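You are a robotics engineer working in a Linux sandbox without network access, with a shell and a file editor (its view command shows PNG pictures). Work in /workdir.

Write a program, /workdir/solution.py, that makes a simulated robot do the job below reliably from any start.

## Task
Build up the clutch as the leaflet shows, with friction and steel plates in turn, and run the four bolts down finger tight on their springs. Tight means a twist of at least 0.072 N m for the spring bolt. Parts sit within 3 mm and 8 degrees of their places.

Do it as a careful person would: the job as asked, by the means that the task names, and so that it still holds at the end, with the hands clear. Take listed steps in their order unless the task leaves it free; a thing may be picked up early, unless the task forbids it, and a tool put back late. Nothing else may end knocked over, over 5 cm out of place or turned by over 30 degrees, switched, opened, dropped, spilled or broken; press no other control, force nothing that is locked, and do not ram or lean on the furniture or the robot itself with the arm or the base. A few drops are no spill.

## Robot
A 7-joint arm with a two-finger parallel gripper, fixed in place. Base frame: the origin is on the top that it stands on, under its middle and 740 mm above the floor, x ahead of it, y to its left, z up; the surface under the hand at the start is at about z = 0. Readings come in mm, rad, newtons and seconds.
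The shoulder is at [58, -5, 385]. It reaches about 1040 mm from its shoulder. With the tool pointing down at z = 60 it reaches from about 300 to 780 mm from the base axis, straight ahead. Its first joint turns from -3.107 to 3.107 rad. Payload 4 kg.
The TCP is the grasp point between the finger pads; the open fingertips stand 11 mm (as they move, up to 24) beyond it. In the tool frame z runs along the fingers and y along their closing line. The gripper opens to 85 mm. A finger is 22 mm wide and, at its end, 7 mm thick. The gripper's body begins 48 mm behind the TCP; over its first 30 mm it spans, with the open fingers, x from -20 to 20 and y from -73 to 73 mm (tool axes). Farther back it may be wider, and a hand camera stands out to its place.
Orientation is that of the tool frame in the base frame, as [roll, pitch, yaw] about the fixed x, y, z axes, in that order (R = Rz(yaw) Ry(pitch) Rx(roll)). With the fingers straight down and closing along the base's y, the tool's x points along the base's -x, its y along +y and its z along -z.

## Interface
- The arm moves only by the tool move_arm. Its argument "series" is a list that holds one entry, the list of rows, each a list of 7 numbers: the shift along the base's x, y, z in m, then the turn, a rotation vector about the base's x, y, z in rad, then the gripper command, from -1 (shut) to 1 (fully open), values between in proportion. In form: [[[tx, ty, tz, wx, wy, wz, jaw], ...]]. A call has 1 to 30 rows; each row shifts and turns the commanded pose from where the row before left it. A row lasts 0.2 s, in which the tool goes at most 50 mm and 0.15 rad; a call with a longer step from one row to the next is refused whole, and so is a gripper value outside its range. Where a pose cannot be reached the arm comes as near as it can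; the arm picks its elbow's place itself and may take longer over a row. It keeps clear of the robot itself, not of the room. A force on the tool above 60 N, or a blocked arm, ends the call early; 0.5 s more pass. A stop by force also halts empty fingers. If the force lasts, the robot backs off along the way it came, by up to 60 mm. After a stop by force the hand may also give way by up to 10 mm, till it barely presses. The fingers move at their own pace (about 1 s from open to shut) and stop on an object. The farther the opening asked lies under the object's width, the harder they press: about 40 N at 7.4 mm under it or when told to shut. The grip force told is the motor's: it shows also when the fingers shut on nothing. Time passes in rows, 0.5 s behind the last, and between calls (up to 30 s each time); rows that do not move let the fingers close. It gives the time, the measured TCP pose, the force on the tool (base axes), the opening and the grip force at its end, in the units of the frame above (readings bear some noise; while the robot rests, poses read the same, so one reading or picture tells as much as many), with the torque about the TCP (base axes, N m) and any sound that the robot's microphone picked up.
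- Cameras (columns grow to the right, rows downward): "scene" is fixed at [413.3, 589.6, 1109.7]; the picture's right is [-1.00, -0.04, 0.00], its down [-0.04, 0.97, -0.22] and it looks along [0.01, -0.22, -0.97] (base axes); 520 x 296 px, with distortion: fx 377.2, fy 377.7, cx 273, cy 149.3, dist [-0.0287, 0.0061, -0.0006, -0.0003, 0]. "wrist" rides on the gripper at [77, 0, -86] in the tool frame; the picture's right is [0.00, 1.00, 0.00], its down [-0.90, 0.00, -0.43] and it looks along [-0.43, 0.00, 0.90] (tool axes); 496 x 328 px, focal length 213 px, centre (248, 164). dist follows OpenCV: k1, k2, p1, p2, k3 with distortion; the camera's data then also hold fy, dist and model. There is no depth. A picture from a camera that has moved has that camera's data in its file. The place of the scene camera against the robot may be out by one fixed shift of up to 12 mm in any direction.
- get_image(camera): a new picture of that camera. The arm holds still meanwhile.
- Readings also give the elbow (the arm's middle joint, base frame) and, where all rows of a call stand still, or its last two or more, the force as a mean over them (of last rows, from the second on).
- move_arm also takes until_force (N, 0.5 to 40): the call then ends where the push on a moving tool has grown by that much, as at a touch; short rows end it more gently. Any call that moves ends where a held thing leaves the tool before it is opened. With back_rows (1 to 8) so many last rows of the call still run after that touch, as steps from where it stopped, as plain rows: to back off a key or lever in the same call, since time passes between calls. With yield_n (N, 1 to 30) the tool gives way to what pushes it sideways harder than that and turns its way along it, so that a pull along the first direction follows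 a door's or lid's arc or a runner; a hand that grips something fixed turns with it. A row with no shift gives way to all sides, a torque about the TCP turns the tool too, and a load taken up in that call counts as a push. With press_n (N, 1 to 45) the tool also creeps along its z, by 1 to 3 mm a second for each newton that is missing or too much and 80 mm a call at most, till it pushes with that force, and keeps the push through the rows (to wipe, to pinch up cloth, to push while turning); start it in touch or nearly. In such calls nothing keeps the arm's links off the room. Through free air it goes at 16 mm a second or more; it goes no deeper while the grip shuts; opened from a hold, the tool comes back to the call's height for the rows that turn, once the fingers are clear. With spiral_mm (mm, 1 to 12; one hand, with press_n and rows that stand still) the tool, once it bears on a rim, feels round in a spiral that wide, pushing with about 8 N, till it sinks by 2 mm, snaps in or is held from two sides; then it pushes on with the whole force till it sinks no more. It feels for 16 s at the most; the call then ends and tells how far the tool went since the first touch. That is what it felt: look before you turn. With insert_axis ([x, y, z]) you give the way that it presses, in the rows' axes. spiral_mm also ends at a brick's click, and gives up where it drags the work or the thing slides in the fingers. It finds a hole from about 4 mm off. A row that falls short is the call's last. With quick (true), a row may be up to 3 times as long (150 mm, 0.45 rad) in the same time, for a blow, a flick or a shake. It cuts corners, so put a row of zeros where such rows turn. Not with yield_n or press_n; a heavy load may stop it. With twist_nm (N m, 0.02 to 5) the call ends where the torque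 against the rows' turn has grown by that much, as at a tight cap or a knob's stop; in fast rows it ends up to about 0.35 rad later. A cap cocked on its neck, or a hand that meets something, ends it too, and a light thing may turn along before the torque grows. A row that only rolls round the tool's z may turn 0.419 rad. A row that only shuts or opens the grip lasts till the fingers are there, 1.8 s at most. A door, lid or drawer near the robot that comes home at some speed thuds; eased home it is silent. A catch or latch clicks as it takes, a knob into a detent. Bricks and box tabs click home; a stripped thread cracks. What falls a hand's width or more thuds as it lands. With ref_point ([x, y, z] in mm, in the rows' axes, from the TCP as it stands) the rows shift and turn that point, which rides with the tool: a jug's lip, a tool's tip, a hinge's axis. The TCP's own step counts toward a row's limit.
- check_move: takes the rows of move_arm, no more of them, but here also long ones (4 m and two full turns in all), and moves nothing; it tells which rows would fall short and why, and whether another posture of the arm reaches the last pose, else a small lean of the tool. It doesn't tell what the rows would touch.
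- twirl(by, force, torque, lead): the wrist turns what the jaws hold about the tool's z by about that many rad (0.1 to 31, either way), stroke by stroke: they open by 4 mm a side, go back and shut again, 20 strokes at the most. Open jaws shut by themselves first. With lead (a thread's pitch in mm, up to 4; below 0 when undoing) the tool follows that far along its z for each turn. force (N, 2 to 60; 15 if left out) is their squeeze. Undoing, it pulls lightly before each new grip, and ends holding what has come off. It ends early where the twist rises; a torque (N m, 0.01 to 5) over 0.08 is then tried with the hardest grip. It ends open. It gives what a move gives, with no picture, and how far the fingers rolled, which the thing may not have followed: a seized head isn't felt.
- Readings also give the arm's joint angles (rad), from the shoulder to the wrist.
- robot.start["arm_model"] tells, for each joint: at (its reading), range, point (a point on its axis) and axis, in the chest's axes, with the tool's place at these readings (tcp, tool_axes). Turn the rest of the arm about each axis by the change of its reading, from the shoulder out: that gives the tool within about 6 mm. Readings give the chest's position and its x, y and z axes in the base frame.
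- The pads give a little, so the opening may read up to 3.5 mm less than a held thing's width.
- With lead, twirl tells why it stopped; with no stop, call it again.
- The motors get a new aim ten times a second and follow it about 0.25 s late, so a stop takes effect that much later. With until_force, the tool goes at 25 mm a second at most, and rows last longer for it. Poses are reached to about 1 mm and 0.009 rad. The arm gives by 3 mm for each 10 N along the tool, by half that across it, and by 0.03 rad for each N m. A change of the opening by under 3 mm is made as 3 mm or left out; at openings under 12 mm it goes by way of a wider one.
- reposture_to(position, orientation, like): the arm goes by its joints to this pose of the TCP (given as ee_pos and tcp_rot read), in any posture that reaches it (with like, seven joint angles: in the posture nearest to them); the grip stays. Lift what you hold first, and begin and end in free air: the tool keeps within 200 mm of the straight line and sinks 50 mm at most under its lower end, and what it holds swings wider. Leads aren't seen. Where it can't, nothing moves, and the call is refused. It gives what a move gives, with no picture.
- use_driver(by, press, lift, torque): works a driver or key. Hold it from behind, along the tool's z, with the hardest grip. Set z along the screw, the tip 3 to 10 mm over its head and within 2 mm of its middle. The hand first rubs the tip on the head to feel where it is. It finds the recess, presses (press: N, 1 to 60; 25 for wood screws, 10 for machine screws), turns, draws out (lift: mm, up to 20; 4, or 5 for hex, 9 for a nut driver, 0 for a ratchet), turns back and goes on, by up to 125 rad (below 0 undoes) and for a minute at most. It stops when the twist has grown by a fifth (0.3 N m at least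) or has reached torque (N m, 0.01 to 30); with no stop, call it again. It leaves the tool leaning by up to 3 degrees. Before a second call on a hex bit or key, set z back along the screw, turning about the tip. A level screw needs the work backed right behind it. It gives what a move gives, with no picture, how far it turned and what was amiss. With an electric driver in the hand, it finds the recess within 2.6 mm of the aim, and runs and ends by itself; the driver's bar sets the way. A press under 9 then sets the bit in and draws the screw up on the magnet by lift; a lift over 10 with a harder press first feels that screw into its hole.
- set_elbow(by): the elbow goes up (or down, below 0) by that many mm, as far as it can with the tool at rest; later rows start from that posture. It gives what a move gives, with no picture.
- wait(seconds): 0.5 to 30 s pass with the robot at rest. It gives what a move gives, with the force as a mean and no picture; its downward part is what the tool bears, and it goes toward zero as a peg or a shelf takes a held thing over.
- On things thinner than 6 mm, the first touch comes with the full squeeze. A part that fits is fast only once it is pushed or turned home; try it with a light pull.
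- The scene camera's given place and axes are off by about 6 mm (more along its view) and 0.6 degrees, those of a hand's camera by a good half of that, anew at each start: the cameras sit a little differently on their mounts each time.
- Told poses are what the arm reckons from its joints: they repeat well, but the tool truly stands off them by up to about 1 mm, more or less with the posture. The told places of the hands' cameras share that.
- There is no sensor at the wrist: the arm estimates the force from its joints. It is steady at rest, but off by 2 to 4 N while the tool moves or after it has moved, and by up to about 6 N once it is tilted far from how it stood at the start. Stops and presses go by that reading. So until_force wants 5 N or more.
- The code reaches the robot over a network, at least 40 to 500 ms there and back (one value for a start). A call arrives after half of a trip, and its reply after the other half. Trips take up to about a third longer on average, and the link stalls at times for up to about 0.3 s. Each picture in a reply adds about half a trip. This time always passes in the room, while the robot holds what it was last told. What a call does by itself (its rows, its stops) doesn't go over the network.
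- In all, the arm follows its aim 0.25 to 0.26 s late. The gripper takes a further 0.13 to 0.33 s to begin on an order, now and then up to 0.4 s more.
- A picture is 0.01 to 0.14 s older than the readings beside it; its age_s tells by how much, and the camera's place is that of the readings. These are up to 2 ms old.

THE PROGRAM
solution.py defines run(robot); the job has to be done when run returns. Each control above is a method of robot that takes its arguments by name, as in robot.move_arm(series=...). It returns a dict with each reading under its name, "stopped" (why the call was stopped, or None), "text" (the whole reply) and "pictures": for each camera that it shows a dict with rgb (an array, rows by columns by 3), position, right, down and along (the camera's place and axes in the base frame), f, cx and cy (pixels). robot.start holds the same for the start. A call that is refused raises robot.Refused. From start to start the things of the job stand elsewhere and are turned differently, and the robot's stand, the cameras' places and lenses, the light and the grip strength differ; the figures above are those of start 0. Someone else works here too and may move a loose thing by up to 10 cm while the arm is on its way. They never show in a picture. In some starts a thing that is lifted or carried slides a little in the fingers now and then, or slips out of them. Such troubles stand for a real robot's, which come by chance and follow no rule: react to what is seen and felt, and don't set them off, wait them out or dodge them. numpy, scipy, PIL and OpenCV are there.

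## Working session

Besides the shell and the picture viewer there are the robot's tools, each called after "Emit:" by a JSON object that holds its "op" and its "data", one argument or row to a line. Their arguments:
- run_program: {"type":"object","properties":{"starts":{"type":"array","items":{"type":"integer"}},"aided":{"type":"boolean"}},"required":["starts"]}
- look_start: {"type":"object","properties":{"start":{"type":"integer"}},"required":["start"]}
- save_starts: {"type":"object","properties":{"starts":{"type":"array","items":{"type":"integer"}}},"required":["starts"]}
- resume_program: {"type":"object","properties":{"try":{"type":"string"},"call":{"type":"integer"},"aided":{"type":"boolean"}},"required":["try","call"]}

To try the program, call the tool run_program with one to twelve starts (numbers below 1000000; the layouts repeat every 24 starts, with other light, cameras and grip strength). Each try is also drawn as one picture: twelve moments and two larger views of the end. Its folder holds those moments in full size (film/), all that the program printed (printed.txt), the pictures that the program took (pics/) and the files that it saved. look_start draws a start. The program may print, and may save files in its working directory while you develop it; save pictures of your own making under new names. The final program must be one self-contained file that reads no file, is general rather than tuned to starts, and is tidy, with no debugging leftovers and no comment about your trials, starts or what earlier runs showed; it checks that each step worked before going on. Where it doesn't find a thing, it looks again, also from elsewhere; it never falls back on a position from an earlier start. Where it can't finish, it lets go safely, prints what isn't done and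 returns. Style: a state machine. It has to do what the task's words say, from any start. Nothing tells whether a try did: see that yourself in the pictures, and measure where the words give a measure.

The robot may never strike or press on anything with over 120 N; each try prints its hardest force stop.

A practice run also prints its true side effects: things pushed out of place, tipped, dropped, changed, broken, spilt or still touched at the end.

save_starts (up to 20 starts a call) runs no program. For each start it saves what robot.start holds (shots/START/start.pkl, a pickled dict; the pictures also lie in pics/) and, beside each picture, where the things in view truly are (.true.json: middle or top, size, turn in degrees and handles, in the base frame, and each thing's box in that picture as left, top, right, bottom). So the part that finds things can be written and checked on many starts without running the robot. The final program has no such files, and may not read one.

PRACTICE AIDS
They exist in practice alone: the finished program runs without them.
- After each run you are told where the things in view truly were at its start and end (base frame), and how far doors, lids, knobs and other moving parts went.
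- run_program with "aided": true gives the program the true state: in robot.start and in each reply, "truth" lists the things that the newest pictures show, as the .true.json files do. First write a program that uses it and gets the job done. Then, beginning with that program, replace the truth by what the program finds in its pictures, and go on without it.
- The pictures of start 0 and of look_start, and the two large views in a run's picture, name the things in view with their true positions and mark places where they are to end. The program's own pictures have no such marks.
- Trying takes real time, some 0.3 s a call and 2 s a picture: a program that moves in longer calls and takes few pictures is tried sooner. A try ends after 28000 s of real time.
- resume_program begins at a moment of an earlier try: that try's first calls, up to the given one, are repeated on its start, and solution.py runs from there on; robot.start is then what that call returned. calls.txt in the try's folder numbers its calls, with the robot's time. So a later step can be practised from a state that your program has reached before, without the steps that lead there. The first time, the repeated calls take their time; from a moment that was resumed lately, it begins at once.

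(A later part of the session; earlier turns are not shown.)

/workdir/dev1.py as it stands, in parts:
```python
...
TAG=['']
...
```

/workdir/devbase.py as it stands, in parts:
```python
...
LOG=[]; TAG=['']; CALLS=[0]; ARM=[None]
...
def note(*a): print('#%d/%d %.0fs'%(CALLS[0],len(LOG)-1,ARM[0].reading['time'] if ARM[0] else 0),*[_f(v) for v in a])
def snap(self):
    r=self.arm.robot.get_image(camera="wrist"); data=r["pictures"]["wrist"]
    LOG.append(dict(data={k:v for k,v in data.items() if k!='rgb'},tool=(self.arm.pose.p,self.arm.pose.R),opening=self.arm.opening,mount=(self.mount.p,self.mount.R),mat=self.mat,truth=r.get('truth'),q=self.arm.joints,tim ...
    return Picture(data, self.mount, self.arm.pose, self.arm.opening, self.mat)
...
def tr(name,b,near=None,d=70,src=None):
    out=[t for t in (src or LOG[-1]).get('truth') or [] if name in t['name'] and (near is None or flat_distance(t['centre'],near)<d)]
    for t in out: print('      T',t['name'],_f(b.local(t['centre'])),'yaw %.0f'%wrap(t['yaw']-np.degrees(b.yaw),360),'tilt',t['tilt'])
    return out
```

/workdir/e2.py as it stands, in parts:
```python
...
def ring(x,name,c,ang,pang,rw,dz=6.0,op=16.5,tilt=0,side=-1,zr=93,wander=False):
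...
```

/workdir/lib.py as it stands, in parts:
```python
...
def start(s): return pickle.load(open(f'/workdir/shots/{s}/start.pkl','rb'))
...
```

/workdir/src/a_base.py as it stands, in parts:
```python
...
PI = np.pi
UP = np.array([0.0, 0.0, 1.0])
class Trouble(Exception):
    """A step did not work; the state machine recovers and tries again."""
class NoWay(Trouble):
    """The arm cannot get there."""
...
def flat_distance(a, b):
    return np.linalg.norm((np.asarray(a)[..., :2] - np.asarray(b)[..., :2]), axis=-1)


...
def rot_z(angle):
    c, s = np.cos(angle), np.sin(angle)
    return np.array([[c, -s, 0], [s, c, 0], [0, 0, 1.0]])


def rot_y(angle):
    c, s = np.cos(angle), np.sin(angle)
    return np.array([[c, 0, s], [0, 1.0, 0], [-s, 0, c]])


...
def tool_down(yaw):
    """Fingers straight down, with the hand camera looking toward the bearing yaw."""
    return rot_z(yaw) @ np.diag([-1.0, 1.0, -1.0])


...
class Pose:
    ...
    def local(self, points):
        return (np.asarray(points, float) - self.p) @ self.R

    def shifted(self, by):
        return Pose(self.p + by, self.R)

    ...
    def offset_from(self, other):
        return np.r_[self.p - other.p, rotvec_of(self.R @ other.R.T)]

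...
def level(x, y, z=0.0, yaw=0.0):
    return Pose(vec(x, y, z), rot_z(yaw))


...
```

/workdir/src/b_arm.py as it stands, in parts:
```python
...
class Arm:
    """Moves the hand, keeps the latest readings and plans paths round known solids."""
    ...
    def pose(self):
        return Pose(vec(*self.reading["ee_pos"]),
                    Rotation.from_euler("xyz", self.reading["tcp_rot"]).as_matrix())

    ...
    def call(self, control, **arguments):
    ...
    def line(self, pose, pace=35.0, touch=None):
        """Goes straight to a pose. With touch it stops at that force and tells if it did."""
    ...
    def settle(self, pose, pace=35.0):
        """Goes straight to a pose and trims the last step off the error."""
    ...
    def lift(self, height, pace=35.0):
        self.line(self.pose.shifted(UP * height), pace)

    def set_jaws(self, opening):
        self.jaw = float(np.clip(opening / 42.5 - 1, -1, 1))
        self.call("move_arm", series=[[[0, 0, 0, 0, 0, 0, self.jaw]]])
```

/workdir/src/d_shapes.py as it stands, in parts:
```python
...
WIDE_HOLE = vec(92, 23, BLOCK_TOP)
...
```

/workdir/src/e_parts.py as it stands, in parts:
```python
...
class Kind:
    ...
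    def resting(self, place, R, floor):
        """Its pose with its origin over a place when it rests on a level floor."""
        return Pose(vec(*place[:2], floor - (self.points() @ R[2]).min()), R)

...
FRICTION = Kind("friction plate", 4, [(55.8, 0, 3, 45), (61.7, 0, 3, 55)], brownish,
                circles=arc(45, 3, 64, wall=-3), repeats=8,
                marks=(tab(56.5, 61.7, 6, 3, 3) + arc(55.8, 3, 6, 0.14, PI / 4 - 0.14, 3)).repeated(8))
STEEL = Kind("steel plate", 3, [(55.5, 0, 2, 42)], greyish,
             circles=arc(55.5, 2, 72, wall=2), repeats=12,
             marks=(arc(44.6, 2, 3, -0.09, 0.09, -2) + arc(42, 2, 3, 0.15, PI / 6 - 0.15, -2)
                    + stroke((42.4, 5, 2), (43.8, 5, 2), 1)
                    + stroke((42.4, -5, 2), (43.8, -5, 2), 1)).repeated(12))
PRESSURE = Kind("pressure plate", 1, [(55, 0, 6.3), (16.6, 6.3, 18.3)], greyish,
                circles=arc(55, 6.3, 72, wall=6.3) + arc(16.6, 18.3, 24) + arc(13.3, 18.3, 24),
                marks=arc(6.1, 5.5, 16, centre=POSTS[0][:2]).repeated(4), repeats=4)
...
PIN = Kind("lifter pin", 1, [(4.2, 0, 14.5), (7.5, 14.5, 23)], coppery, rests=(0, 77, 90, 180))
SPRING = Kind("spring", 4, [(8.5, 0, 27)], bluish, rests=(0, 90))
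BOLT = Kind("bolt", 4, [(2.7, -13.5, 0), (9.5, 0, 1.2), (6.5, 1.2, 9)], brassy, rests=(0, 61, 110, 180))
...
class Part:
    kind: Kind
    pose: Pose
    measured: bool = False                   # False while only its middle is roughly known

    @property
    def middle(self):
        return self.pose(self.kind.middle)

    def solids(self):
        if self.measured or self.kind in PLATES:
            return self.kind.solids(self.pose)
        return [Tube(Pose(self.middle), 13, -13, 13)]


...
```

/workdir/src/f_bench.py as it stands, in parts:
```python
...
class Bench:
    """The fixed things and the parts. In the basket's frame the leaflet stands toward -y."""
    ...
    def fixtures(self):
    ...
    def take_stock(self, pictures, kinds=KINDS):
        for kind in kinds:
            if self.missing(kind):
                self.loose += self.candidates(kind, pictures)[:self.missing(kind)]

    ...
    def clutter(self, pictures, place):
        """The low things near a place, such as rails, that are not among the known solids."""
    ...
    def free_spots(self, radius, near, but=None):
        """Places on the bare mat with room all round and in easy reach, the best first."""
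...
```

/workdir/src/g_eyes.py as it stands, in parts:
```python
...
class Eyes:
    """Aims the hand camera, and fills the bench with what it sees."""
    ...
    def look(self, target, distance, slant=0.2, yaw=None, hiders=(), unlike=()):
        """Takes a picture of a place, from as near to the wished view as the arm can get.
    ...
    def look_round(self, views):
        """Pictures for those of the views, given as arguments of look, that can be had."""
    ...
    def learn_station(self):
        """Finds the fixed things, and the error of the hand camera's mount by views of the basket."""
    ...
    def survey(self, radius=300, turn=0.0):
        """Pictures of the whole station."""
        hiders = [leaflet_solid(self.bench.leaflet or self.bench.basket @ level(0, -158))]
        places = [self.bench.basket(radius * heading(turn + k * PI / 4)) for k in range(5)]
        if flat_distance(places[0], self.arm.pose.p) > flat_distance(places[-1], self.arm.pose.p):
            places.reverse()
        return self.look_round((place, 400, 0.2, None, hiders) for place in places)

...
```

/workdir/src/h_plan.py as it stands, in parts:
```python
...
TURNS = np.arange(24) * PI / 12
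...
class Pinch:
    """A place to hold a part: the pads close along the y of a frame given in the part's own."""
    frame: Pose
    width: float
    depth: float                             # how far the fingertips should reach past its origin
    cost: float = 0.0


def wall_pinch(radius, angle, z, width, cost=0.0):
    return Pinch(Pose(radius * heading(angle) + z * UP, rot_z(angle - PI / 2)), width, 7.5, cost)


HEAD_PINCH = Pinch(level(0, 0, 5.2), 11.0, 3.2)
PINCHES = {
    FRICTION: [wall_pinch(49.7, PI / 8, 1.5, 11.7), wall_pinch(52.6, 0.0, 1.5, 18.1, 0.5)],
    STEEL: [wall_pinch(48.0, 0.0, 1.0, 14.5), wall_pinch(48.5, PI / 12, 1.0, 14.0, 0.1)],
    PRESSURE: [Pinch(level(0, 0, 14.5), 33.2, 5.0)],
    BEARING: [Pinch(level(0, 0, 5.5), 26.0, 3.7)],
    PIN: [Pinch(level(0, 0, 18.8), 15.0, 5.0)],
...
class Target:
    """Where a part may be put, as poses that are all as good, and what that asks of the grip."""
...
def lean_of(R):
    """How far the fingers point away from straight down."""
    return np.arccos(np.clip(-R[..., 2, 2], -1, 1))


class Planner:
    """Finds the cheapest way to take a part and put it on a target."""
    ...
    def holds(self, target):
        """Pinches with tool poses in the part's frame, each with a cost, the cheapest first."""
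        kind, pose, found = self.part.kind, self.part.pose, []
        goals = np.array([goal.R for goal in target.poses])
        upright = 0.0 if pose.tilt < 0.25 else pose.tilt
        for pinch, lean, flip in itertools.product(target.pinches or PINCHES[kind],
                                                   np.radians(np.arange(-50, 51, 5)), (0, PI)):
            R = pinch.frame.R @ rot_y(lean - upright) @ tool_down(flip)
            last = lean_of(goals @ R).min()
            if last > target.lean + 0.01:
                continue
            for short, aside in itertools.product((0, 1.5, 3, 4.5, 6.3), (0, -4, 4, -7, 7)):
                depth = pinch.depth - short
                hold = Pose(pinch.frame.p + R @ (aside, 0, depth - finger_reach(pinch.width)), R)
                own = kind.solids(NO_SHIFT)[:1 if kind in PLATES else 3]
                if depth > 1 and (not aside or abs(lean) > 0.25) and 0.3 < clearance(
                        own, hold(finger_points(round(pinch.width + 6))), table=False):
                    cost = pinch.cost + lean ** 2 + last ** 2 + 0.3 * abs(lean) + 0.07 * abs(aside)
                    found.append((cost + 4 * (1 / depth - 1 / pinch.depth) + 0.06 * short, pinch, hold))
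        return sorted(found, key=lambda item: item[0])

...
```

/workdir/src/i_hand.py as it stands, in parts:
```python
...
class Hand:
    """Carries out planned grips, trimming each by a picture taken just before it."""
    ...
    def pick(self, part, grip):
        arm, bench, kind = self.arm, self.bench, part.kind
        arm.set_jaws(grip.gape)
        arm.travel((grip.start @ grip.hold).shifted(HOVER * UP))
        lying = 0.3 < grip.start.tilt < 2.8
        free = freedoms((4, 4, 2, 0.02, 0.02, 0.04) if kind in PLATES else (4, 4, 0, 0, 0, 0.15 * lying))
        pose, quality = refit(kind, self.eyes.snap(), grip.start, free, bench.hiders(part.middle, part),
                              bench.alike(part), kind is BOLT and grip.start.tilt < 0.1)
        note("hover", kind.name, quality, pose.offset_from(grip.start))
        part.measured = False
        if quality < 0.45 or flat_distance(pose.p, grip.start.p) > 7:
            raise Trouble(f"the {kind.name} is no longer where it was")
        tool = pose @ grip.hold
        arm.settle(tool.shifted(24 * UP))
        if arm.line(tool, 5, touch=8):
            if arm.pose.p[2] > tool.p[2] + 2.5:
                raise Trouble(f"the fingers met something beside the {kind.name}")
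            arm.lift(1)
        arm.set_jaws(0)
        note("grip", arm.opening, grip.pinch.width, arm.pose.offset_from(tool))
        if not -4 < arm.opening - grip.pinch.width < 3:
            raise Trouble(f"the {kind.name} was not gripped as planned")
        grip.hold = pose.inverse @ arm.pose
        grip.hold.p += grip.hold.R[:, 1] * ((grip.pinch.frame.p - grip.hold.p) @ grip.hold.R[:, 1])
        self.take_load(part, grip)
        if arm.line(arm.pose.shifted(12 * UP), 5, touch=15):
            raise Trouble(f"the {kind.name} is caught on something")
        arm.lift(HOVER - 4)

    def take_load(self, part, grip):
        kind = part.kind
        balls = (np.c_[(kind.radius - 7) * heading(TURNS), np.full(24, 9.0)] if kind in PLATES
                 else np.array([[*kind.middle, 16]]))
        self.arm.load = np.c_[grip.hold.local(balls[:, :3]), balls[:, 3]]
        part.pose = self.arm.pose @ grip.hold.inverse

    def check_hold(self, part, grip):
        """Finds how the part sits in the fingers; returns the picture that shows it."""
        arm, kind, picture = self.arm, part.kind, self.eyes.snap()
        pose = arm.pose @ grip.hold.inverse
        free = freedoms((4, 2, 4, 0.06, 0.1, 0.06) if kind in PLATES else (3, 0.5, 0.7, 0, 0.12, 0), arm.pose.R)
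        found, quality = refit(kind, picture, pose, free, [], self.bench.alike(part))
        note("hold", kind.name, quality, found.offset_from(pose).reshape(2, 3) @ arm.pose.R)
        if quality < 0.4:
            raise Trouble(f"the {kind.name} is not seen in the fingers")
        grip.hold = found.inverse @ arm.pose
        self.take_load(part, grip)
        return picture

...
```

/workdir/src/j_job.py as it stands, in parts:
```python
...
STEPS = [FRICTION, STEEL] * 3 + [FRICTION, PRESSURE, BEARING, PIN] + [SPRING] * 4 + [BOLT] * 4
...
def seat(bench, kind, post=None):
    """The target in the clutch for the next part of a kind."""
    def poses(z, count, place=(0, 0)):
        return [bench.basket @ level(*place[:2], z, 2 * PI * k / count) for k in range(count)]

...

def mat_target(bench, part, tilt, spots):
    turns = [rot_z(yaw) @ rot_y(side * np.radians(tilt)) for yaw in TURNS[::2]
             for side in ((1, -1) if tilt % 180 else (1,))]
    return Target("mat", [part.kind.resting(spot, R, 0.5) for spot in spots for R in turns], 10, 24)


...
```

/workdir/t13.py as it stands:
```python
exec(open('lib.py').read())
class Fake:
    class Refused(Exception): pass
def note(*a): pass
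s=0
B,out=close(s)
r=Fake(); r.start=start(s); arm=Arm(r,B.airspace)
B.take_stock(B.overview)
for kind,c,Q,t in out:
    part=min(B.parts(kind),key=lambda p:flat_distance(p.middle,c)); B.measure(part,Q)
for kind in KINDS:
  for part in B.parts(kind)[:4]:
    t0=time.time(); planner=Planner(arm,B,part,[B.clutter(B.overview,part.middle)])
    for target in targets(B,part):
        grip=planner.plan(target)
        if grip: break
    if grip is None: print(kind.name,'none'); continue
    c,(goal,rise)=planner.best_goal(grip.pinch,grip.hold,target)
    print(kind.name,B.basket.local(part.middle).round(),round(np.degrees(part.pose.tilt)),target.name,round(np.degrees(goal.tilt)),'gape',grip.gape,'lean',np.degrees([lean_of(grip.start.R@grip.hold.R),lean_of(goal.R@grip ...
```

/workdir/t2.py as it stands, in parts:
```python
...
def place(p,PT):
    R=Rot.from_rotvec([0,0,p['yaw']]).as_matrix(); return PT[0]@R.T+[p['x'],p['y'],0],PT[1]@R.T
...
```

View /workdir/v/a.png

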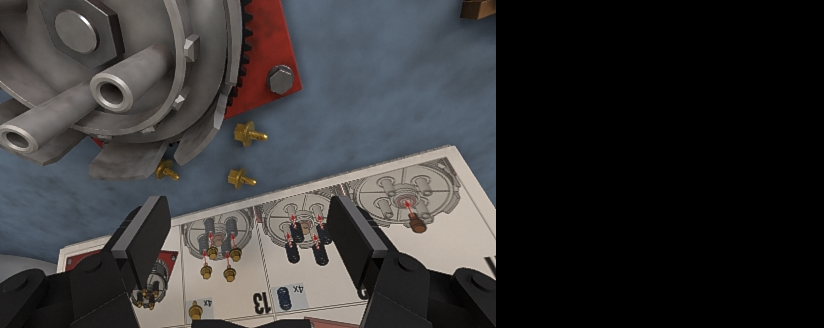

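```bash
cd /workdir && python - <<'E'
s=open('src/h_plan.py').read()
s=s.replace('''        upright = 0.0 if pose.tilt < 0.25 else pose.tilt
        for pinch, lean, flip in itertools.product(target.pinches or PINCHES[kind],
                                                   np.radians(np.arange(-50, 51, 5)), (0, PI)):
            R = pinch.frame.R @ rot_y(lean - upright) @ tool_down(flip)
''','''        for pinch, lean, flip in itertools.product(target.pinches or PINCHES[kind],
                                                   np.radians(np.arange(-50, 51, 5)), (0, PI)):
            upward = pose.R[2] @ pinch.frame.R
            slope = np.arctan2(upward[0], upward[2]) if upward[2] < 0.97 else 0.0
            R = pinch.frame.R @ rot_y(lean + slope) @ tool_down(flip)
''')
s=s.replace('''    cost: float = 0.0


def wall_pinch''','''    cost: float = 0.0
    sure: bool = True                        # False if the part may turn as the jaws shut


def wall_pinch''')
s=s.replace('''HEAD_PINCH =''','''def rough_pinches(part):
    """Pinches across a small part from any side, to lift it out of a tight place."""
    points, pinches = part.pose(part.kind.points()), []
    for yaw in TURNS[:12]:
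        across = Pose(part.middle, rot_z(yaw)).local(points)
        low, high = across.min(0), across.max(0)
        frame = Pose(part.middle, rot_z(yaw)) @ Pose((low + high) / 2)
        pinches.append(Pinch(part.pose.inverse @ frame, high[1] - low[1], 7.0, sure=False))
    return pinches


HEAD_PINCH =''')
open('src/h_plan.py','w').write(s)

s=open('src/i_hand.py').read()
s=s.replace("if not -4 < arm.opening - grip.pinch.width < 3:","if not (-4 if grip.pinch.sure else -10) < arm.opening - grip.pinch.width < 3:")
s=s.replace("        if quality < 0.4:\n            raise Trouble(f\"the {kind.name} is not seen in the fingers\")\n        grip.hold = found.inverse @ arm.pose\n        self.take_load(part, grip)\n",
"""        if grip.pinch.sure:
            if quality < 0.4:
                raise Trouble(f"the {kind.name} is not seen in the fingers")
            grip.hold = found.inverse @ arm.pose
        self.take_load(part, grip)
""")
open('src/i_hand.py','w').write(s)

s=open('src/j_job.py').read()
s=s[:s.index('def mat_target')]+'''def mat_target(part, spots, tilts):
    """The target for laying a part on the mat at one of some tilts."""
    turns = [rot_z(yaw) @ tilt for yaw in TURNS[::2] for tilt in tilts]
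    return Target("mat", [part.kind.resting(spot, R, 0.5) for spot in spots for R in turns], 10, 24)


def targets(bench, part, wanted):
    """Where a part may go next, the most useful first. Unless it is wanted, it is laid aside."""
    kind, tilt = part.kind, np.degrees(part.pose.tilt)
    if wanted and tilt < 20:
        yield seat(bench, kind)
    if kind is BOLT and 20 < tilt < 85:
        yield Target("block", [bench.block @ level(*WIDE_HOLE, yaw) for yaw in TURNS], 9, 27)
    spots = bench.free_spots(kind.radius + 25, bench.basket((0, 270, 0)), part)[:2]
    for rest in {BOLT: (61, 110), PIN: (0, 90), SPRING: (0,)}.get(kind, (0,)):
        if rest < tilt - 20 or kind.circles is not None:
            yield mat_target(part, spots, [rot_y(np.radians(side * rest)) for side in {-1, 1 if rest else -1}])
    if kind.circles is None:
        target = mat_target(part, spots, [part.pose.R])
        target.pinches = rough_pinches(part)
        yield target


class Job:
    """The state machine. Each state is a method that returns the next state."""

    def __init__(self, robot):
        self.bench = Bench(min(265, robot.start["ee_pos"][2] - 40))
        self.arm = Arm(robot, self.bench.airspace)
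        self.eyes = Eyes(self.arm, self.bench)
        self.hand = Hand(self.arm, self.eyes, self.bench)
        self.part = self.grip = self.target = self.pictures = None
        self.lost_at = None                  # where a part that is missing was last known
        self.troubles = 0                    # since the last part was fitted

    @property
    def wanted(self):
        return STEPS[len(self.bench.fitted)]

    def run(self, state):
        while state is not None:
            try:
                state = state()
            except Trouble as trouble:
                print(f"Trouble: {trouble}")
                self.troubles += 1
                state = self.recover if self.troubles < 12 else None

    def learn(self):
        self.eyes.learn_station()
        return self.choose

    def choose(self):
        bench = self.bench
        if len(bench.fitted) == len(STEPS):
            return None
        parts = bench.parts(self.wanted)
        rings = bench.parts(FRICTION) + bench.parts(STEEL)
        for plate in bench.parts(PRESSURE):
            covers = any(flat_distance(ring.middle, plate.middle) < 118 for ring in rings)
            hides = not parts and self.wanted in (FRICTION, STEEL)
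            if plate.pose.p[2] > 6 and (covers or hides):
                parts = [plate]
        if not parts:
            return self.search
        self.part = min(parts, key=lambda part: (part.failures, part is not self.part,
                                                 flat_distance(part.middle, self.arm.pose.p)))
        return self.inspect

    def search(self):
        bench, eyes, kind = self.bench, self.eyes, self.wanted
        self.arm.set_jaws(85)
        if self.lost_at is not None:
            place, self.lost_at = self.lost_at * [1, 1, 0], None
            pictures = []
            for _ in range(3):
                pictures += eyes.look_round([(place, 270, 0.4, None, bench.fixtures()[1:], pictures)])
        else:
            pictures = bench.overview = eyes.survey()
        bench.take_stock(pictures, [kind])
        if not bench.parts(kind):
            raise Trouble(f"no {kind.name} was found")
        return self.choose

    def inspect(self):
        self.arm.set_jaws(85)
        self.pictures = self.eyes.inspect(self.part)
        if self.pictures is None:
            self.lose(self.part)
            raise Trouble(f"the {self.part.kind.name} is not where it was thought to be")
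        return self.plan

    def lose(self, part):
        self.bench.loose.remove(part)
        self.lost_at, self.part = part.middle, None

    def plan(self):
        bench, part = self.bench, self.part
        planner = Planner(self.arm, bench, part, [bench.clutter(self.pictures, part.middle)])
        for self.target in targets(bench, part, part.kind is self.wanted):
            self.grip = planner.plan(self.target)
            if self.grip is not None:
                return self.pick
        raise NoWay(f"no way to grip the {part.kind.name}")

    def pick(self):
        self.hand.pick(self.part, self.grip)
        self.hand.check_hold(self.part, self.grip)
        return self.put

    def put(self):
        self.hand.put(self.part, self.grip, self.target)
        if self.target.name == "basket":
            return self.check
        return self.inspect

    def check(self):
        self.bench.loose.remove(self.part)
        self.bench.fitted.append(self.part)
        self.part.measured, self.troubles = True, 0
        return self.tighten if self.part.kind is BOLT else self.choose

    def tighten(self):
        arm, part = self.arm, self.part
        tool = part.pose @ self.grip.hold
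        arm.set_jaws(19)
        arm.settle(tool.shifted(14 * UP))
        arm.line(tool.shifted(-3 * UP), 4, touch=6)
        note("on head", arm.pose.offset_from(tool), arm.force)
        for _ in range(4):
            arm.call("twirl", by=31, force=15, torque=0.12, lead=1.0)
            note("twirl", arm.pose.offset_from(tool), arm.opening, arm.reading["text"][:700])
        arm.jaw = arm.opening / 42.5 - 1
        arm.lift(40)
        return self.choose

    def recover(self):
        arm, part = self.arm, self.part
        if part is not None:
            part.failures += 1
        if arm.load is not None:
            spots = self.bench.free_spots(part.kind.radius + 25, arm.pose.p, part)[:2]
            self.grip.pinch = Pinch(self.grip.pinch.frame, self.grip.pinch.width, 0, sure=False)
            self.hand.put(part, self.grip, mat_target(part, spots, [part.pose.R]))
        elif self.grip is not None:
            if arm.opening < self.grip.gape - 3:
                arm.set_jaws(self.grip.gape)
            if arm.pose.p[2] < 130:
                arm.lift(45)
        self.grip = None
        return self.choose if self.bench.block is not None else self.learn


def run(robot):
    job = Job(robot)
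    job.run(job.learn)
'''
open('src/j_job.py','w').write(s)
s=open('src/e_parts.py').read()
s=s.replace('''    measured: bool = False                   # False while only its middle is roughly known
''','''    measured: bool = False                   # False while only its middle is roughly known
    failures: int = 0
''')
open('src/e_parts.py','w').write(s)
E
cat > dev3.py <<'E'
def _wrap(name):
    f=getattr(Job,name)
    def g(self):
        TAG[0]=(name,self.part.kind.name if self.part else '',len(self.bench.fitted)); t0=_time.time()
        if name=='choose': save(self)
        nxt=f(self); b=self.bench.basket; part=self.part
        if name=='learn':
            LOG[-1]['basket']=(b.p,b.R,self.eyes.mount.p,self.eyes.mount.R); LOG[-1]['more']=(self.bench.leaflet.p,self.bench.leaflet.R,self.bench.block.p,self.bench.block.R)
        if name in ('learn','search'): note(name,[(p.kind.name[:3],b.local(p.middle).round().astype(int).tolist()) for p in self.bench.loose if name=='learn' or p.kind is self.wanted])
        if name=='inspect':
            note('=====',len(self.bench.fitted),part.kind.name,b.local(part.middle),'tilt %.0f'%np.degrees(part.pose.tilt),len(self.pictures)); tr(part.kind.name,b,part.middle,20)
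        if name=='plan':
            grip=self.grip; note('plan',self.target.name,np.degrees(self.target.poses[0].tilt),'w',grip.pinch.width,grip.gape,'lean',np.degrees(lean_of(grip.start.R@grip.hold.R)),grip.hold.local(grip.pinch.frame.p),'t',_time.time()-t0)
        if name=='put': self.eyes.snap(); tr(part.kind.name,b,part.middle,25)
        if name in ('check','tighten') and LOOK:
            self.arm.set_jaws(85); pics=[]
            for k in range(2): pics.append(self.eyes.look(part.middle,170,0.5,None,self.bench.fixtures()[12:13],pics))
        return nxt
    g.__name__=name; setattr(Job,name,g)
for _n in 'learn choose search inspect plan pick put check tighten recover'.split(): _wrap(_n)
LOOK=True
def save(job):
    b=job.bench
    P=lambda parts:[(p.kind.name,p.pose.p,p.pose.R,p.measured) for p in parts]
    CK[CALLS[0]]=dict(fix=[(x.p,x.R) for x in (b.basket,b.leaflet,b.block,job.eyes.mount)],mat=job.eyes.mat,loose=P(b.loose),fitted=P(b.fitted),jaw=job.arm.jaw,arm=(job.arm.rest,job.arm.pivots,job.arm.axes,job.arm.rest_pose.p,job.arm.rest_pose.R),time=job.arm.reading['time'])
    pickle.dump(CK,open('ck.pkl','wb'))
CK={}
def body(robot):
    try: print(os.getcwd(), os.listdir('/workdir')[:3])
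    except Exception as e: print(e)
    job=Job(robot); ARM[0]=job.arm
    job.run(job.learn)
E
python build.py devbase.py dev3.py; sed -i 's/targets(B,part)/targets(B,part,True)/' t13.py; python t13.py | grep -v spring
```

```text
friction plate [387. -40.  15.] 0 basket 0 gape 21.7 lean [0. 0.] [ 0.   0.  16.7] rise 9.2 t 1.9
friction plate [231. -39.  14.] 1 basket 0 gape 21.7 lean [5. 5.] [ 0.   0.  16.7] rise 8.0 t 2.5
friction plate [389. 115.  14.] 0 basket 0 gape 21.7 lean [15. 15.] [ 0.   0.  16.7] rise 6.5 t 2.3
friction plate [233. 117.  14.] 1 basket 0 gape 21.7 lean [5. 5.] [ 0.   0.  16.7] rise 8.0 t 1.5
steel plate [-217.   44.   13.] 0 basket 0 gape 24.5 lean [10. 10.] [-0.  -0.  16.6] rise 4.3 t 1.5
steel plate [-197.  199.   14.] 0 basket 0 gape 24.0 lean [15. 15.] [ 4.   0.  16.7] rise 6.1 t 5.1
steel plate [-344.  217.   18.] 9 basket 0 gape 24.5 lean [9. 0.] [ 0.   0.  16.6] rise 2.5 t 0.9
pressure plate [-372.  176.   20.] 10 basket 0 gape 43.2 lean [14.  5.] [ 0. -0. 18.] rise 0.0 t 0.4
release bearing [-98. 169.  23.] 0 basket 0 gape 36.0 lean [0. 0.] [ 0.   0.  20.1] rise 0.0 t 0.3
bolt [-43. -95.  10.] 110 mat 110 gape 31.642707560277188 lean [0. 0.] [ 0.  0. 17.] rise 0.0 t 3.7
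bolt [  12. -127.   10.] 110 mat 61 gape 29.0 lean [ 5. 44.] [ 0.  0. 17.] rise 4.0 t 1.3
bolt [ 35. -90.  10.] 110 mat 110 gape 34.07955987461537 lean [0. 0.] [ 0.  -0.  16.9] rise 0.0 t 3.1
bolt [192. 313.  10.] 110 mat 61 gape 29.0 lean [15. 34.] [-0.   0.  18.5] rise 2.0 t 0.6
lifter pin [122.  69.  11.] 0 basket 0 gape 25.0 lean [0. 0.] [ 0.   0.  19.1] rise 0.0 t 0.4
```

Emit:
{"op": "run_program", "data": {
  "starts": [0,4,16],
  "aided": true
}}

```text
start 0: the program ran to its end; ended at 3776 s after 2211 calls; force stops 0; side effects: none; picture: runs/015_start0/film.png
truly, at the start (base frame, mm): friction plate middle [780.0, 346.0, 14.0], turned -158.0 degrees; steel plate middle [193.0, 429.0, 13.0], turned -176.0 degrees; friction plate middle [624.0, 348.0, 14.0], turned -158.0 degrees; steel plate middle [46.0, 447.0, 18.0], turned -155.0 degrees; friction plate middle [778.0, 190.0, 14.0], turned -158.0 degrees; steel plate middle [173.0, 274.0, 13.0], turned -132.0 degrees; friction plate middle [622.0, 192.0, 14.0], turned -158.0 degrees; clutch pressure plate middle [18.0, 405.0, 21.0], turned 125.0 degrees; release bearing middle [292.0, 399.0, 24.0], turned -175.0 degrees; lifter pin middle [512.0, 299.0, 12.0], turned -117.0 degrees; clutch spring middle [475.0, 414.0, 34.0], turned -175.0 degrees; clutch spring middle [429.0, 410.0, 34.0], turned -175.0 degrees; clutch spring middle [383.0, 406.0, 34.0], turned -175.0 degrees; clutch spring middle [338.0, 402.0, 34.0], turned -175.0 degrees; spring bolt middle [581.0, 543.0, 10.0], turned -14.0 degrees; spring bolt middle [402.0, 103.0, 10.0], turned -148.0 degrees
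truly, at the end (base frame, mm): friction plate middle [390.0, 230.0, 57.0], turned -91.0 degrees; friction plate middle [390.0, 230.0, 43.0], turned 135.0 degrees; friction plate middle [390.0, 230.0, 52.0], turned 180.0 degrees; friction plate middle [390.0, 230.0, 48.0], turned -136.0 degrees; clutch pressure plate middle [390.0, 230.0, 67.0], turned 90.0 degrees; release bearing middle [389.0, 230.0, 76.0], turned 148.0 degrees; lifter pin middle [389.0, 230.0, 79.0], turned -113.0 degrees; clutch spring middle [410.0, 210.0, 76.0], turned -45.0 degrees; clutch spring middle [370.0, 210.0, 76.0], turned -147.0 degrees; clutch spring middle [410.0, 250.0, 77.0], turned -29.0 degrees; clutch spring middle [370.0, 249.0, 77.0], turned 123.0 degrees; spring bolt middle [410.0, 250.0, 89.0], turned 69.0 degrees; spring bolt middle [410.0, 210.0, 88.0], turned -64.0 degrees; spring bolt middle [370.0, 210.0, 88.0], turned 154.0 degrees; spring bolt middle [370.0, 250.0, 88.0], turned -139.0 degrees; spring block middle [385.0, 383.0, 14.0], turned -175.0 degrees

start 4: the program ran to its end; ended at 652 s after 418 calls; force stops 0; side effects: clutch steel1 is still touched; picture: runs/015_start4/film.png
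truly, at the start (base frame, mm): friction plate middle [241.0, 811.0, 14.0], turned -87.0 degrees; steel plate middle [263.0, 162.0, 13.0], turned -73.0 degrees; friction plate middle [189.0, 664.0, 14.0], turned -87.0 degrees; steel plate middle [278.0, 15.0, 13.0], turned -51.0 degrees; friction plate middle [388.0, 759.0, 14.0], turned -87.0 degrees; steel plate middle [418.0, 178.0, 13.0], turned -29.0 degrees; friction plate middle [336.0, 612.0, 14.0], turned -87.0 degrees; clutch pressure plate middle [311.0, 100.0, 23.0], turned 87.0 degrees; release bearing middle [206.0, 279.0, 24.0], turned -89.0 degrees; lifter pin middle [348.0, 321.0, 20.0], turned -169.0 degrees; clutch spring middle [201.0, 463.0, 34.0], turned -89.0 degrees; clutch spring middle [202.0, 417.0, 34.0], turned -89.0 degrees; clutch spring middle [203.0, 371.0, 34.0], turned -89.0 degrees; clutch spring middle [205.0, 325.0, 34.0], turned -89.0 degrees; spring bolt middle [497.0, 370.0, 10.0], turned 8.0 degrees; spring bolt middle [404.0, 505.0, 10.0], turned 123.0 degrees
truly, at the end (base frame, mm): friction plate middle [241.0, 811.0, 14.0], turned -87.0 degrees; steel plate middle [-21.0, 385.0, 1.0], turned -6.0 degrees; steel plate middle [283.0, 17.0, 57.0], turned -45.0 degrees; friction plate middle [388.0, 759.0, 14.0], turned -87.0 degrees; steel plate middle [370.0, 390.0, 46.0], turned -29.0 degrees; friction plate middle [370.0, 390.0, 48.0], turned -135.0 degrees; clutch pressure plate middle [47.0, 514.0, 9.0], turned 178.0 degrees; release bearing middle [206.0, 279.0, 24.0], turned -89.0 degrees; lifter pin middle [348.0, 321.0, 20.0], turned -169.0 degrees; clutch spring middle [201.0, 463.0, 34.0], turned -89.0 degrees; clutch spring middle [202.0, 417.0, 34.0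], turned -89.0 degrees; clutch spring middle [203.0, 371.0, 34.0], turned -89.0 degrees; clutch spring middle [205.0, 325.0, 34.0], turned -89.0 degrees; spring bolt middle [497.0, 370.0, 10.0], turned 8.0 degrees; spring bolt middle [404.0, 505.0, 10.0], turned 123.0 degrees; spring bolt middle [291.0, 346.0, 10.0], turned -122.0 degrees

start 16: the program ran to its end; ended at 1563 s after 1027 calls; force stops 0; side effects: none; picture: runs/015_start16/film.png
truly, at the start (base frame, mm): friction plate middle [785.0, -245.0, 14.0], turned -167.0 degrees; steel plate middle [193.0, -206.0, 13.0], turned -170.0 degrees; friction plate middle [631.0, -219.0, 14.0], turned -167.0 degrees; friction plate middle [759.0, -398.0, 14.0], turned -167.0 degrees; steel plate middle [192.0, -362.0, 13.0], turned -126.0 degrees; friction plate middle [605.0, -373.0, 14.0], turned -167.0 degrees; clutch pressure plate middle [88.0, -443.0, 15.0], turned 33.0 degrees; release bearing middle [298.0, -197.0, 24.0], turned -180.0 degrees; lifter pin middle [504.0, -354.0, 12.0], turned -108.0 degrees; clutch spring middle [482.0, -197.0, 34.0], turned -180.0 degrees; clutch spring middle [436.0, -197.0, 34.0], turned -180.0 degrees; clutch spring middle [390.0, -197.0, 34.0], turned -180.0 degrees; clutch spring middle [344.0, -197.0, 34.0], turned -180.0 degrees; spring bolt middle [423.0, -271.0, 7.0], turned -12.0 degrees; spring bolt middle [478.0, -337.0, 12.0], turned 35.0 degrees; spring bolt middle [418.0, -93.0, 10.0], turned 127.0 degrees
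truly, at the end (base frame, mm): friction plate middle [390.0, -370.0, 57.0], turned -135.0 degrees; clutch pressure plate middle [390.0, -370.0, 67.0], turned 90.0 degrees; release bearing middle [389.0, -370.0, 76.0], turned -168.0 degrees; spring bolt middle [558.0, -29.0, 7.0], turned -72.0 degrees; spring bolt middle [508.0, -92.0, 7.0], turned 155.0 degrees; spring bolt middle [298.0, -244.0, 19.0], turned -86.0 degrees; spring bolt middle [426.0, -411.0, 68.0], turned -107.0 degrees; spring block middle [390.0, -220.0, 14.0], turned -180.0 degrees; friction plate rest middle [695.0, -309.0, 6.0], turned 171.0 degrees; steel plate rest middle [119.0, -283.0, 6.0], turned 179.0 degrees
truly, parts that move: brown mailer right inner wall turns from 90 (shut) to 0 (open) degrees: 0 at the start, 0 to 0 on the way, 0 at the end
```

```bash
cd /workdir
grep -v '^\s*$' runs/015_start0/printed.txt | cut -c1-210 | awk 'NR<=130'
```

```text
/workdir/runs/015_start0 ['geo.py', 't7.py', 't1.py']
#28/12 70s learn [('fri', [388, -42, 14]), ('fri', [232, -40, 13]), ('fri', [390, 114, 14]), ('fri', [234, 117, 13]), ('ste', [-217, 44, 12]), ('ste', [-197, 200, 13]), ('ste', [-343, 217, 18]), ('pre', [-372, 
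#33/14 90s ===== 0 pressure plate [-371.5 176.8 20.7] tilt 10 2
      T clutch pressure plate [-371.4 176.1 21.0] yaw 125 tilt 9
#33/14 90s plan mat 0.00 w 33.20 43.20 lean 7.42 [-0.0 0.0 18.0] t 0.52
#36/15 95s hover pressure plate 0.81 [-0.6 -0.3 -0.4 | -0.4 0.0 -0.3]
#39/15 100s grip 32.80 33.20 [-0.5 -0.4 0.1 | 0.1 -0.0 0.2]
#42/16 102s hold pressure plate 0.71 [0.5 -0.4 0.6 | 0.0 1.7 -0.2]
#45/17 107s hold pressure plate 0.80 [-0.5 0.3 -0.9 | -0.4 -2.0 0.0]
#48/17 111s down False 0.00 [0.1 -0.2 0.2 | -0.0 -0.2 -0.2] [0.3 -0.1 -0.8]
      T clutch pressure plate [-88.8 330.1 9.0] yaw 150 tilt 0
#56/20 120s ===== 0 pressure plate [-88.5 330.1 7.8] tilt 1 2
      T clutch pressure plate [-88.8 330.1 9.0] yaw 150 tilt 0
#56/20 120s plan mat 0.00 w 33.20 43.20 lean 0.61 [0.0 0.0 18.0] t 0.26
#59/21 125s hover pressure plate 0.96 [0.1 0.1 0.2 | 0.3 0.0 0.0]
#63/21 130s grip 32.80 33.20 [-0.2 0.3 -0.1 | -0.2 -0.2 0.2]
#66/22 132s hold pressure plate 0.87 [-0.4 -0.1 -0.6 | 0.3 -0.1 0.0]
#68/23 134s hold pressure plate 0.88 [-0.1 0.1 0.3 | -0.0 0.1 -0.0]
#70/23 136s down False 0.00 [-0.0 -0.4 0.0 | 0.1 -0.1 -0.1] [1.5 -1.1 0.6]
      T clutch pressure plate [-87.8 329.1 9.0] yaw 150 tilt 0
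#78/26 147s ===== 0 pressure plate [-88.2 329.7 8.1] tilt 1 2
      T clutch pressure plate [-87.8 329.1 9.0] yaw 150 tilt 0
#78/26 147s plan mat 0.00 w 33.20 43.20 lean 0.57 [0.0 0.0 18.0] t 0.30
#81/27 151s hover pressure plate 0.91 [0.2 0.1 0.4 | -0.1 -0.3 0.1]
#85/27 156s grip 32.80 33.20 [0.0 1.0 0.6 | 0.3 -0.1 -0.1]
#88/28 158s hold pressure plate 0.83 [0.0 -0.4 -0.4 | 0.1 0.2 -0.0]
#90/29 160s hold pressure plate 0.84 [0.1 0.1 0.2 | -0.1 -0.0 0.0]
#92/29 162s down False 0.00 [-0.0 -0.2 -0.6 | 0.5 0.2 -0.2] [1.2 -0.3 2.9]
      T clutch pressure plate [-88.8 330.1 9.0] yaw 150 tilt 0
#100/32 172s ===== 0 pressure plate [-88.6 330.3 8.2] tilt 0 2
      T clutch pressure plate [-88.8 330.1 9.0] yaw 150 tilt 0
#100/32 172s plan mat 0.00 w 33.20 43.20 lean 0.37 [0.0 0.0 18.0] t 0.27
#103/33 177s hover pressure plate 0.95 [-0.5 0.3 0.2 | 0.3 0.0 -0.0]
#108/33 183s grip 32.80 33.20 [0.1 0.1 0.5 | 0.2 0.1 -0.1]
#111/34 185s hold pressure plate 0.87 [-0.1 -0.0 -0.4 | -0.0 -0.0 0.1]
#113/35 186s hold pressure plate 0.88 [-0.1 -0.1 0.1 | 0.1 0.0 0.0]
#115/35 189s down False 0.00 [-0.2 0.6 0.5 | 0.1 0.2 -0.2] [-1.3 -0.2 -0.1]
      T clutch pressure plate [-88.8 330.1 9.0] yaw 150 tilt 0
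#123/38 200s ===== 0 pressure plate [-88.5 330.5 8.0] tilt 0 2
      T clutch pressure plate [-88.8 330.1 9.0] yaw 150 tilt 0
#123/38 200s plan mat 0.00 w 33.20 43.20 lean 0.42 [0.0 0.0 18.0] t 0.29
#126/39 204s hover pressure plate 0.91 [-0.1 -0.1 0.9 | 0.2 -0.1 -0.1]
#129/39 208s grip 32.80 33.20 [-0.0 0.4 0.3 | 0.2 -0.2 -0.6]
#132/40 210s hold pressure plate 0.81 [0.6 -0.2 0.0 | -0.2 -0.1 -0.0]
#134/41 211s hold pressure plate 0.84 [0.1 -0.4 -0.0 | 0.1 0.2 0.0]
#136/41 214s down False 0.00 [-0.3 0.3 -0.6 | -0.1 0.1 0.0] [1.6 0.0 1.8]
      T clutch pressure plate [-88.8 329.1 9.0] yaw 150 tilt 0
#144/44 224s ===== 0 pressure plate [-88.6 329.6 8.3] tilt 0 2
      T clutch pressure plate [-88.8 329.1 9.0] yaw 150 tilt 0
#144/44 224s plan mat 0.00 w 33.20 43.20 lean 0.42 [0.0 0.0 18.0] t 0.25
#147/45 228s hover pressure plate 0.95 [-0.5 0.4 0.1 | 0.2 0.0 -0.1]
#151/45 234s grip 32.80 33.20 [0.7 -0.5 -0.1 | -0.2 0.1 0.1]
#154/46 236s hold pressure plate 0.90 [0.0 -0.1 0.0 | 0.1 -0.1 0.1]
#156/47 237s hold pressure plate 0.88 [0.3 -0.1 0.1 | -0.0 0.1 -0.0]
#158/47 240s down False 0.00 [-0.1 0.3 0.2 | -0.0 -0.1 -0.2] [2.4 -0.5 -0.6]
      T clutch pressure plate [-88.8 330.1 9.0] yaw 150 tilt 0
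#166/50 250s ===== 0 pressure plate [-88.5 330.7 8.0] tilt 0 2
      T clutch pressure plate [-88.8 330.1 9.0] yaw 150 tilt 0
#166/50 250s plan mat 0.00 w 33.20 43.20 lean 0.49 [0.0 0.0 18.0] t 0.22
#169/51 254s hover pressure plate 0.89 [-0.4 -0.4 0.8 | 0.0 -0.3 -0.1]
#173/51 259s grip 32.80 33.20 [-0.8 0.1 0.6 | 0.0 -0.0 0.1]
#176/52 261s hold pressure plate 0.84 [1.5 -0.6 -1.1 | -0.1 0.2 -0.0]
#178/53 262s hold pressure plate 0.81 [-1.0 0.1 0.8 | -0.0 -0.2 -0.0]
#181/53 266s down False 0.00 [-0.5 0.2 -0.4 | 0.1 -0.2 -0.2] [0.7 -1.8 -0.2]
      T clutch pressure plate [-88.8 330.1 9.0] yaw 150 tilt 0
#189/56 276s ===== 0 pressure plate [-88.8 330.3 8.3] tilt 1 2
      T clutch pressure plate [-88.8 330.1 9.0] yaw 150 tilt 0
#189/56 276s plan mat 0.00 w 33.20 43.20 lean 0.63 [0.0 0.0 18.0] t 0.29
#192/57 280s hover pressure plate 0.95 [-0.2 0.2 0.2 | 0.4 0.0 0.1]
#196/57 286s grip 32.80 33.20 [-0.1 -0.0 0.5 | -0.0 0.1 -0.2]
#199/58 288s hold pressure plate 0.89 [-0.0 -0.3 0.2 | 0.0 0.0 0.0]
#201/59 289s hold pressure plate 0.88 [-0.4 0.1 -0.1 | 0.1 0.0 0.0]
#203/59 292s down False 0.00 [-0.3 0.4 0.7 | 0.1 -0.2 0.2] [0.6 -0.9 2.9]
      T clutch pressure plate [-88.8 330.1 9.0] yaw 150 tilt 0
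#211/62 302s ===== 0 pressure plate [-88.6 329.9 8.3] tilt 0 2
      T clutch pressure plate [-88.8 330.1 9.0] yaw 150 tilt 0
#211/62 302s plan mat 0.00 w 33.20 43.20 lean 0.43 [0.0 0.0 18.0] t 0.29
#214/63 306s hover pressure plate 0.90 [-0.2 -0.2 0.2 | 0.1 -0.2 -0.0]
#217/63 310s grip 32.80 33.20 [0.2 0.3 -0.7 | -0.0 -0.1 -0.0]
#220/64 312s hold pressure plate 0.84 [0.0 -0.4 -0.3 | -0.1 0.0 -0.0]
#222/65 314s hold pressure plate 0.83 [-0.3 0.7 0.2 | 0.0 0.1 0.0]
#226/65 318s down False 0.00 [-0.6 0.5 -0.2 | 0.2 -0.1 -0.0] [1.1 -0.1 -0.9]
      T clutch pressure plate [-89.8 331.1 9.0] yaw 150 tilt 0
#234/68 328s ===== 0 pressure plate [-89.3 331.5 7.8] tilt 1 2
      T clutch pressure plate [-89.8 331.1 9.0] yaw 150 tilt 0
#234/68 328s plan mat 0.00 w 33.20 43.20 lean 0.73 [0.0 0.0 18.0] t 0.32
#237/69 333s hover pressure plate 0.93 [-0.4 0.7 0.6 | 0.3 -0.1 0.0]
#241/69 338s grip 32.80 33.20 [0.2 -0.4 0.4 | -0.2 0.0 -0.2]
#244/70 340s hold pressure plate 0.86 [0.4 -0.2 0.1 | 0.1 0.1 0.1]
#246/71 342s hold pressure plate 0.86 [-0.1 -0.3 -0.2 | 0.1 0.1 -0.0]
#248/71 344s down False 0.00 [-0.3 0.1 -0.9 | 0.2 0.2 -0.2] [-1.0 -0.1 0.8]
      T clutch pressure plate [-87.8 330.1 9.0] yaw 150 tilt 0
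#256/74 355s ===== 0 pressure plate [-88.0 330.5 8.3] tilt 0 2
      T clutch pressure plate [-87.8 330.1 9.0] yaw 150 tilt 0
#256/74 355s plan mat 0.00 w 33.20 43.20 lean 0.32 [0.0 0.0 18.0] t 0.23
#259/75 359s hover pressure plate 0.89 [0.0 -0.0 0.6 | -0.0 -0.2 0.0]
#262/75 363s grip 32.80 33.20 [0.1 0.4 0.2 | -0.0 0.1 0.0]
#265/76 365s hold pressure plate 0.82 [0.3 -0.4 0.2 | -0.2 0.1 0.1]
#267/77 366s hold pressure plate 0.82 [-0.1 0.3 -0.0 | 0.0 -0.2 -0.1]
#269/77 369s down False 0.00 [0.5 0.8 -0.4 | 0.2 -0.0 -0.1] [1.2 -2.1 -1.1]
      T clutch pressure plate [-88.8 331.1 9.0] yaw 150 tilt 0
#277/80 379s ===== 0 pressure plate [-88.4 331.3 8.0] tilt 1 2
      T clutch pressure plate [-88.8 331.1 9.0] yaw 150 tilt 0
#277/80 379s plan mat 0.00 w 33.20 43.20 lean 0.55 [0.0 0.0 18.0] t 0.22
#280/81 384s hover pressure plate 0.95 [-0.2 -0.0 0.2 | 0.3 -0.0 -0.0]
#284/81 389s grip 32.80 33.20 [0.0 -0.0 -0.2 | 0.1 0.2 0.2]
#287/82 391s hold pressure plate 0.91 [-0.4 -0.1 -0.2 | 0.1 -0.1 0.0]
#289/83 392s hold pressure plate 0.90 [0.2 -0.5 -0.5 | 0.1 0.1 -0.1]
#292/83 396s down False 0.00 [0.6 -0.1 1.0 | 0.2 -0.2 -0.0] [0.5 0.1 2.0]
      T clutch pressure plate [-87.8 330.1 9.0] yaw 150 tilt 0
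#300/86 407s ===== 0 pressure plate [-87.8 330.2 8.4] tilt 0 2
      T clutch pressure plate [-87.8 330.1 9.0] yaw 150 tilt 0
#300/86 407s plan mat 0.00 w 33.20 43.20 lean 0.41 [0.0 0.0 18.0] t 0.25
#303/87 410s hover pressure plate 0.92 [-0.1 -0.5 0.1 | -0.0 -0.0 0.0]
#306/87 415s grip 32.80 33.20 [0.0 -0.7 0.1 | 0.1 -0.1 0.2]
#309/88 417s hold pressure plate 0.85 [-0.1 -0.0 -0.3 | -0.3 0.1 0.1]
#311/89 418s hold pressure plate 0.84 [0.3 0.1 -0.2 | -0.1 0.1 0.0]
#313/89 421s down False 0.00 [0.3 -0.2 -0.1 | 0.2 -0.1 -0.2] [0.0 -0.7 -0.3]
      T clutch pressure plate [-88.8 330.1 9.0] yaw 150 tilt 0
#321/92 431s ===== 0 pressure plate [-88.7 330.4 8.2] tilt 1 2
      T clutch pressure plate [-88.8 330.1 9.0] yaw 150 tilt 0
#321/92 431s plan mat 0.00 w 33.20 43.20 lean 0.55 [0.0 0.0 18.0] t 0.26
#324/93 436s hover pressure plate 0.95 [-0.1 0.1 0.1 | 0.4 0.1 0.1]
#327/93 440s grip 32.80 33.20 [0.0 0.1 -0.2 | 0.0 0.0 -0.0]
#330/94 442s hold pressure plate 0.86 [0.3 -0.2 -0.2 | 0.2 -0.0 0.2]
#332/95 444s hold pressure plate 0.87 [-0.5 -0.4 -0.0 | 0.0 0.0 -0.0]
#334/95 446s down False 0.00 [0.3 1.1 0.8 | 0.1 -0.2 -0.2] [-0.4 -1.2 1.6]
      T clutch pressure plate [-88.8 330.1 9.0] yaw 146 tilt 0
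#342/98 457s ===== 0 pressure plate [-88.3 330.9 8.4] tilt 0 2
      T clutch pressure plate [-88.8 330.1 9.0] yaw 146 tilt 0
```

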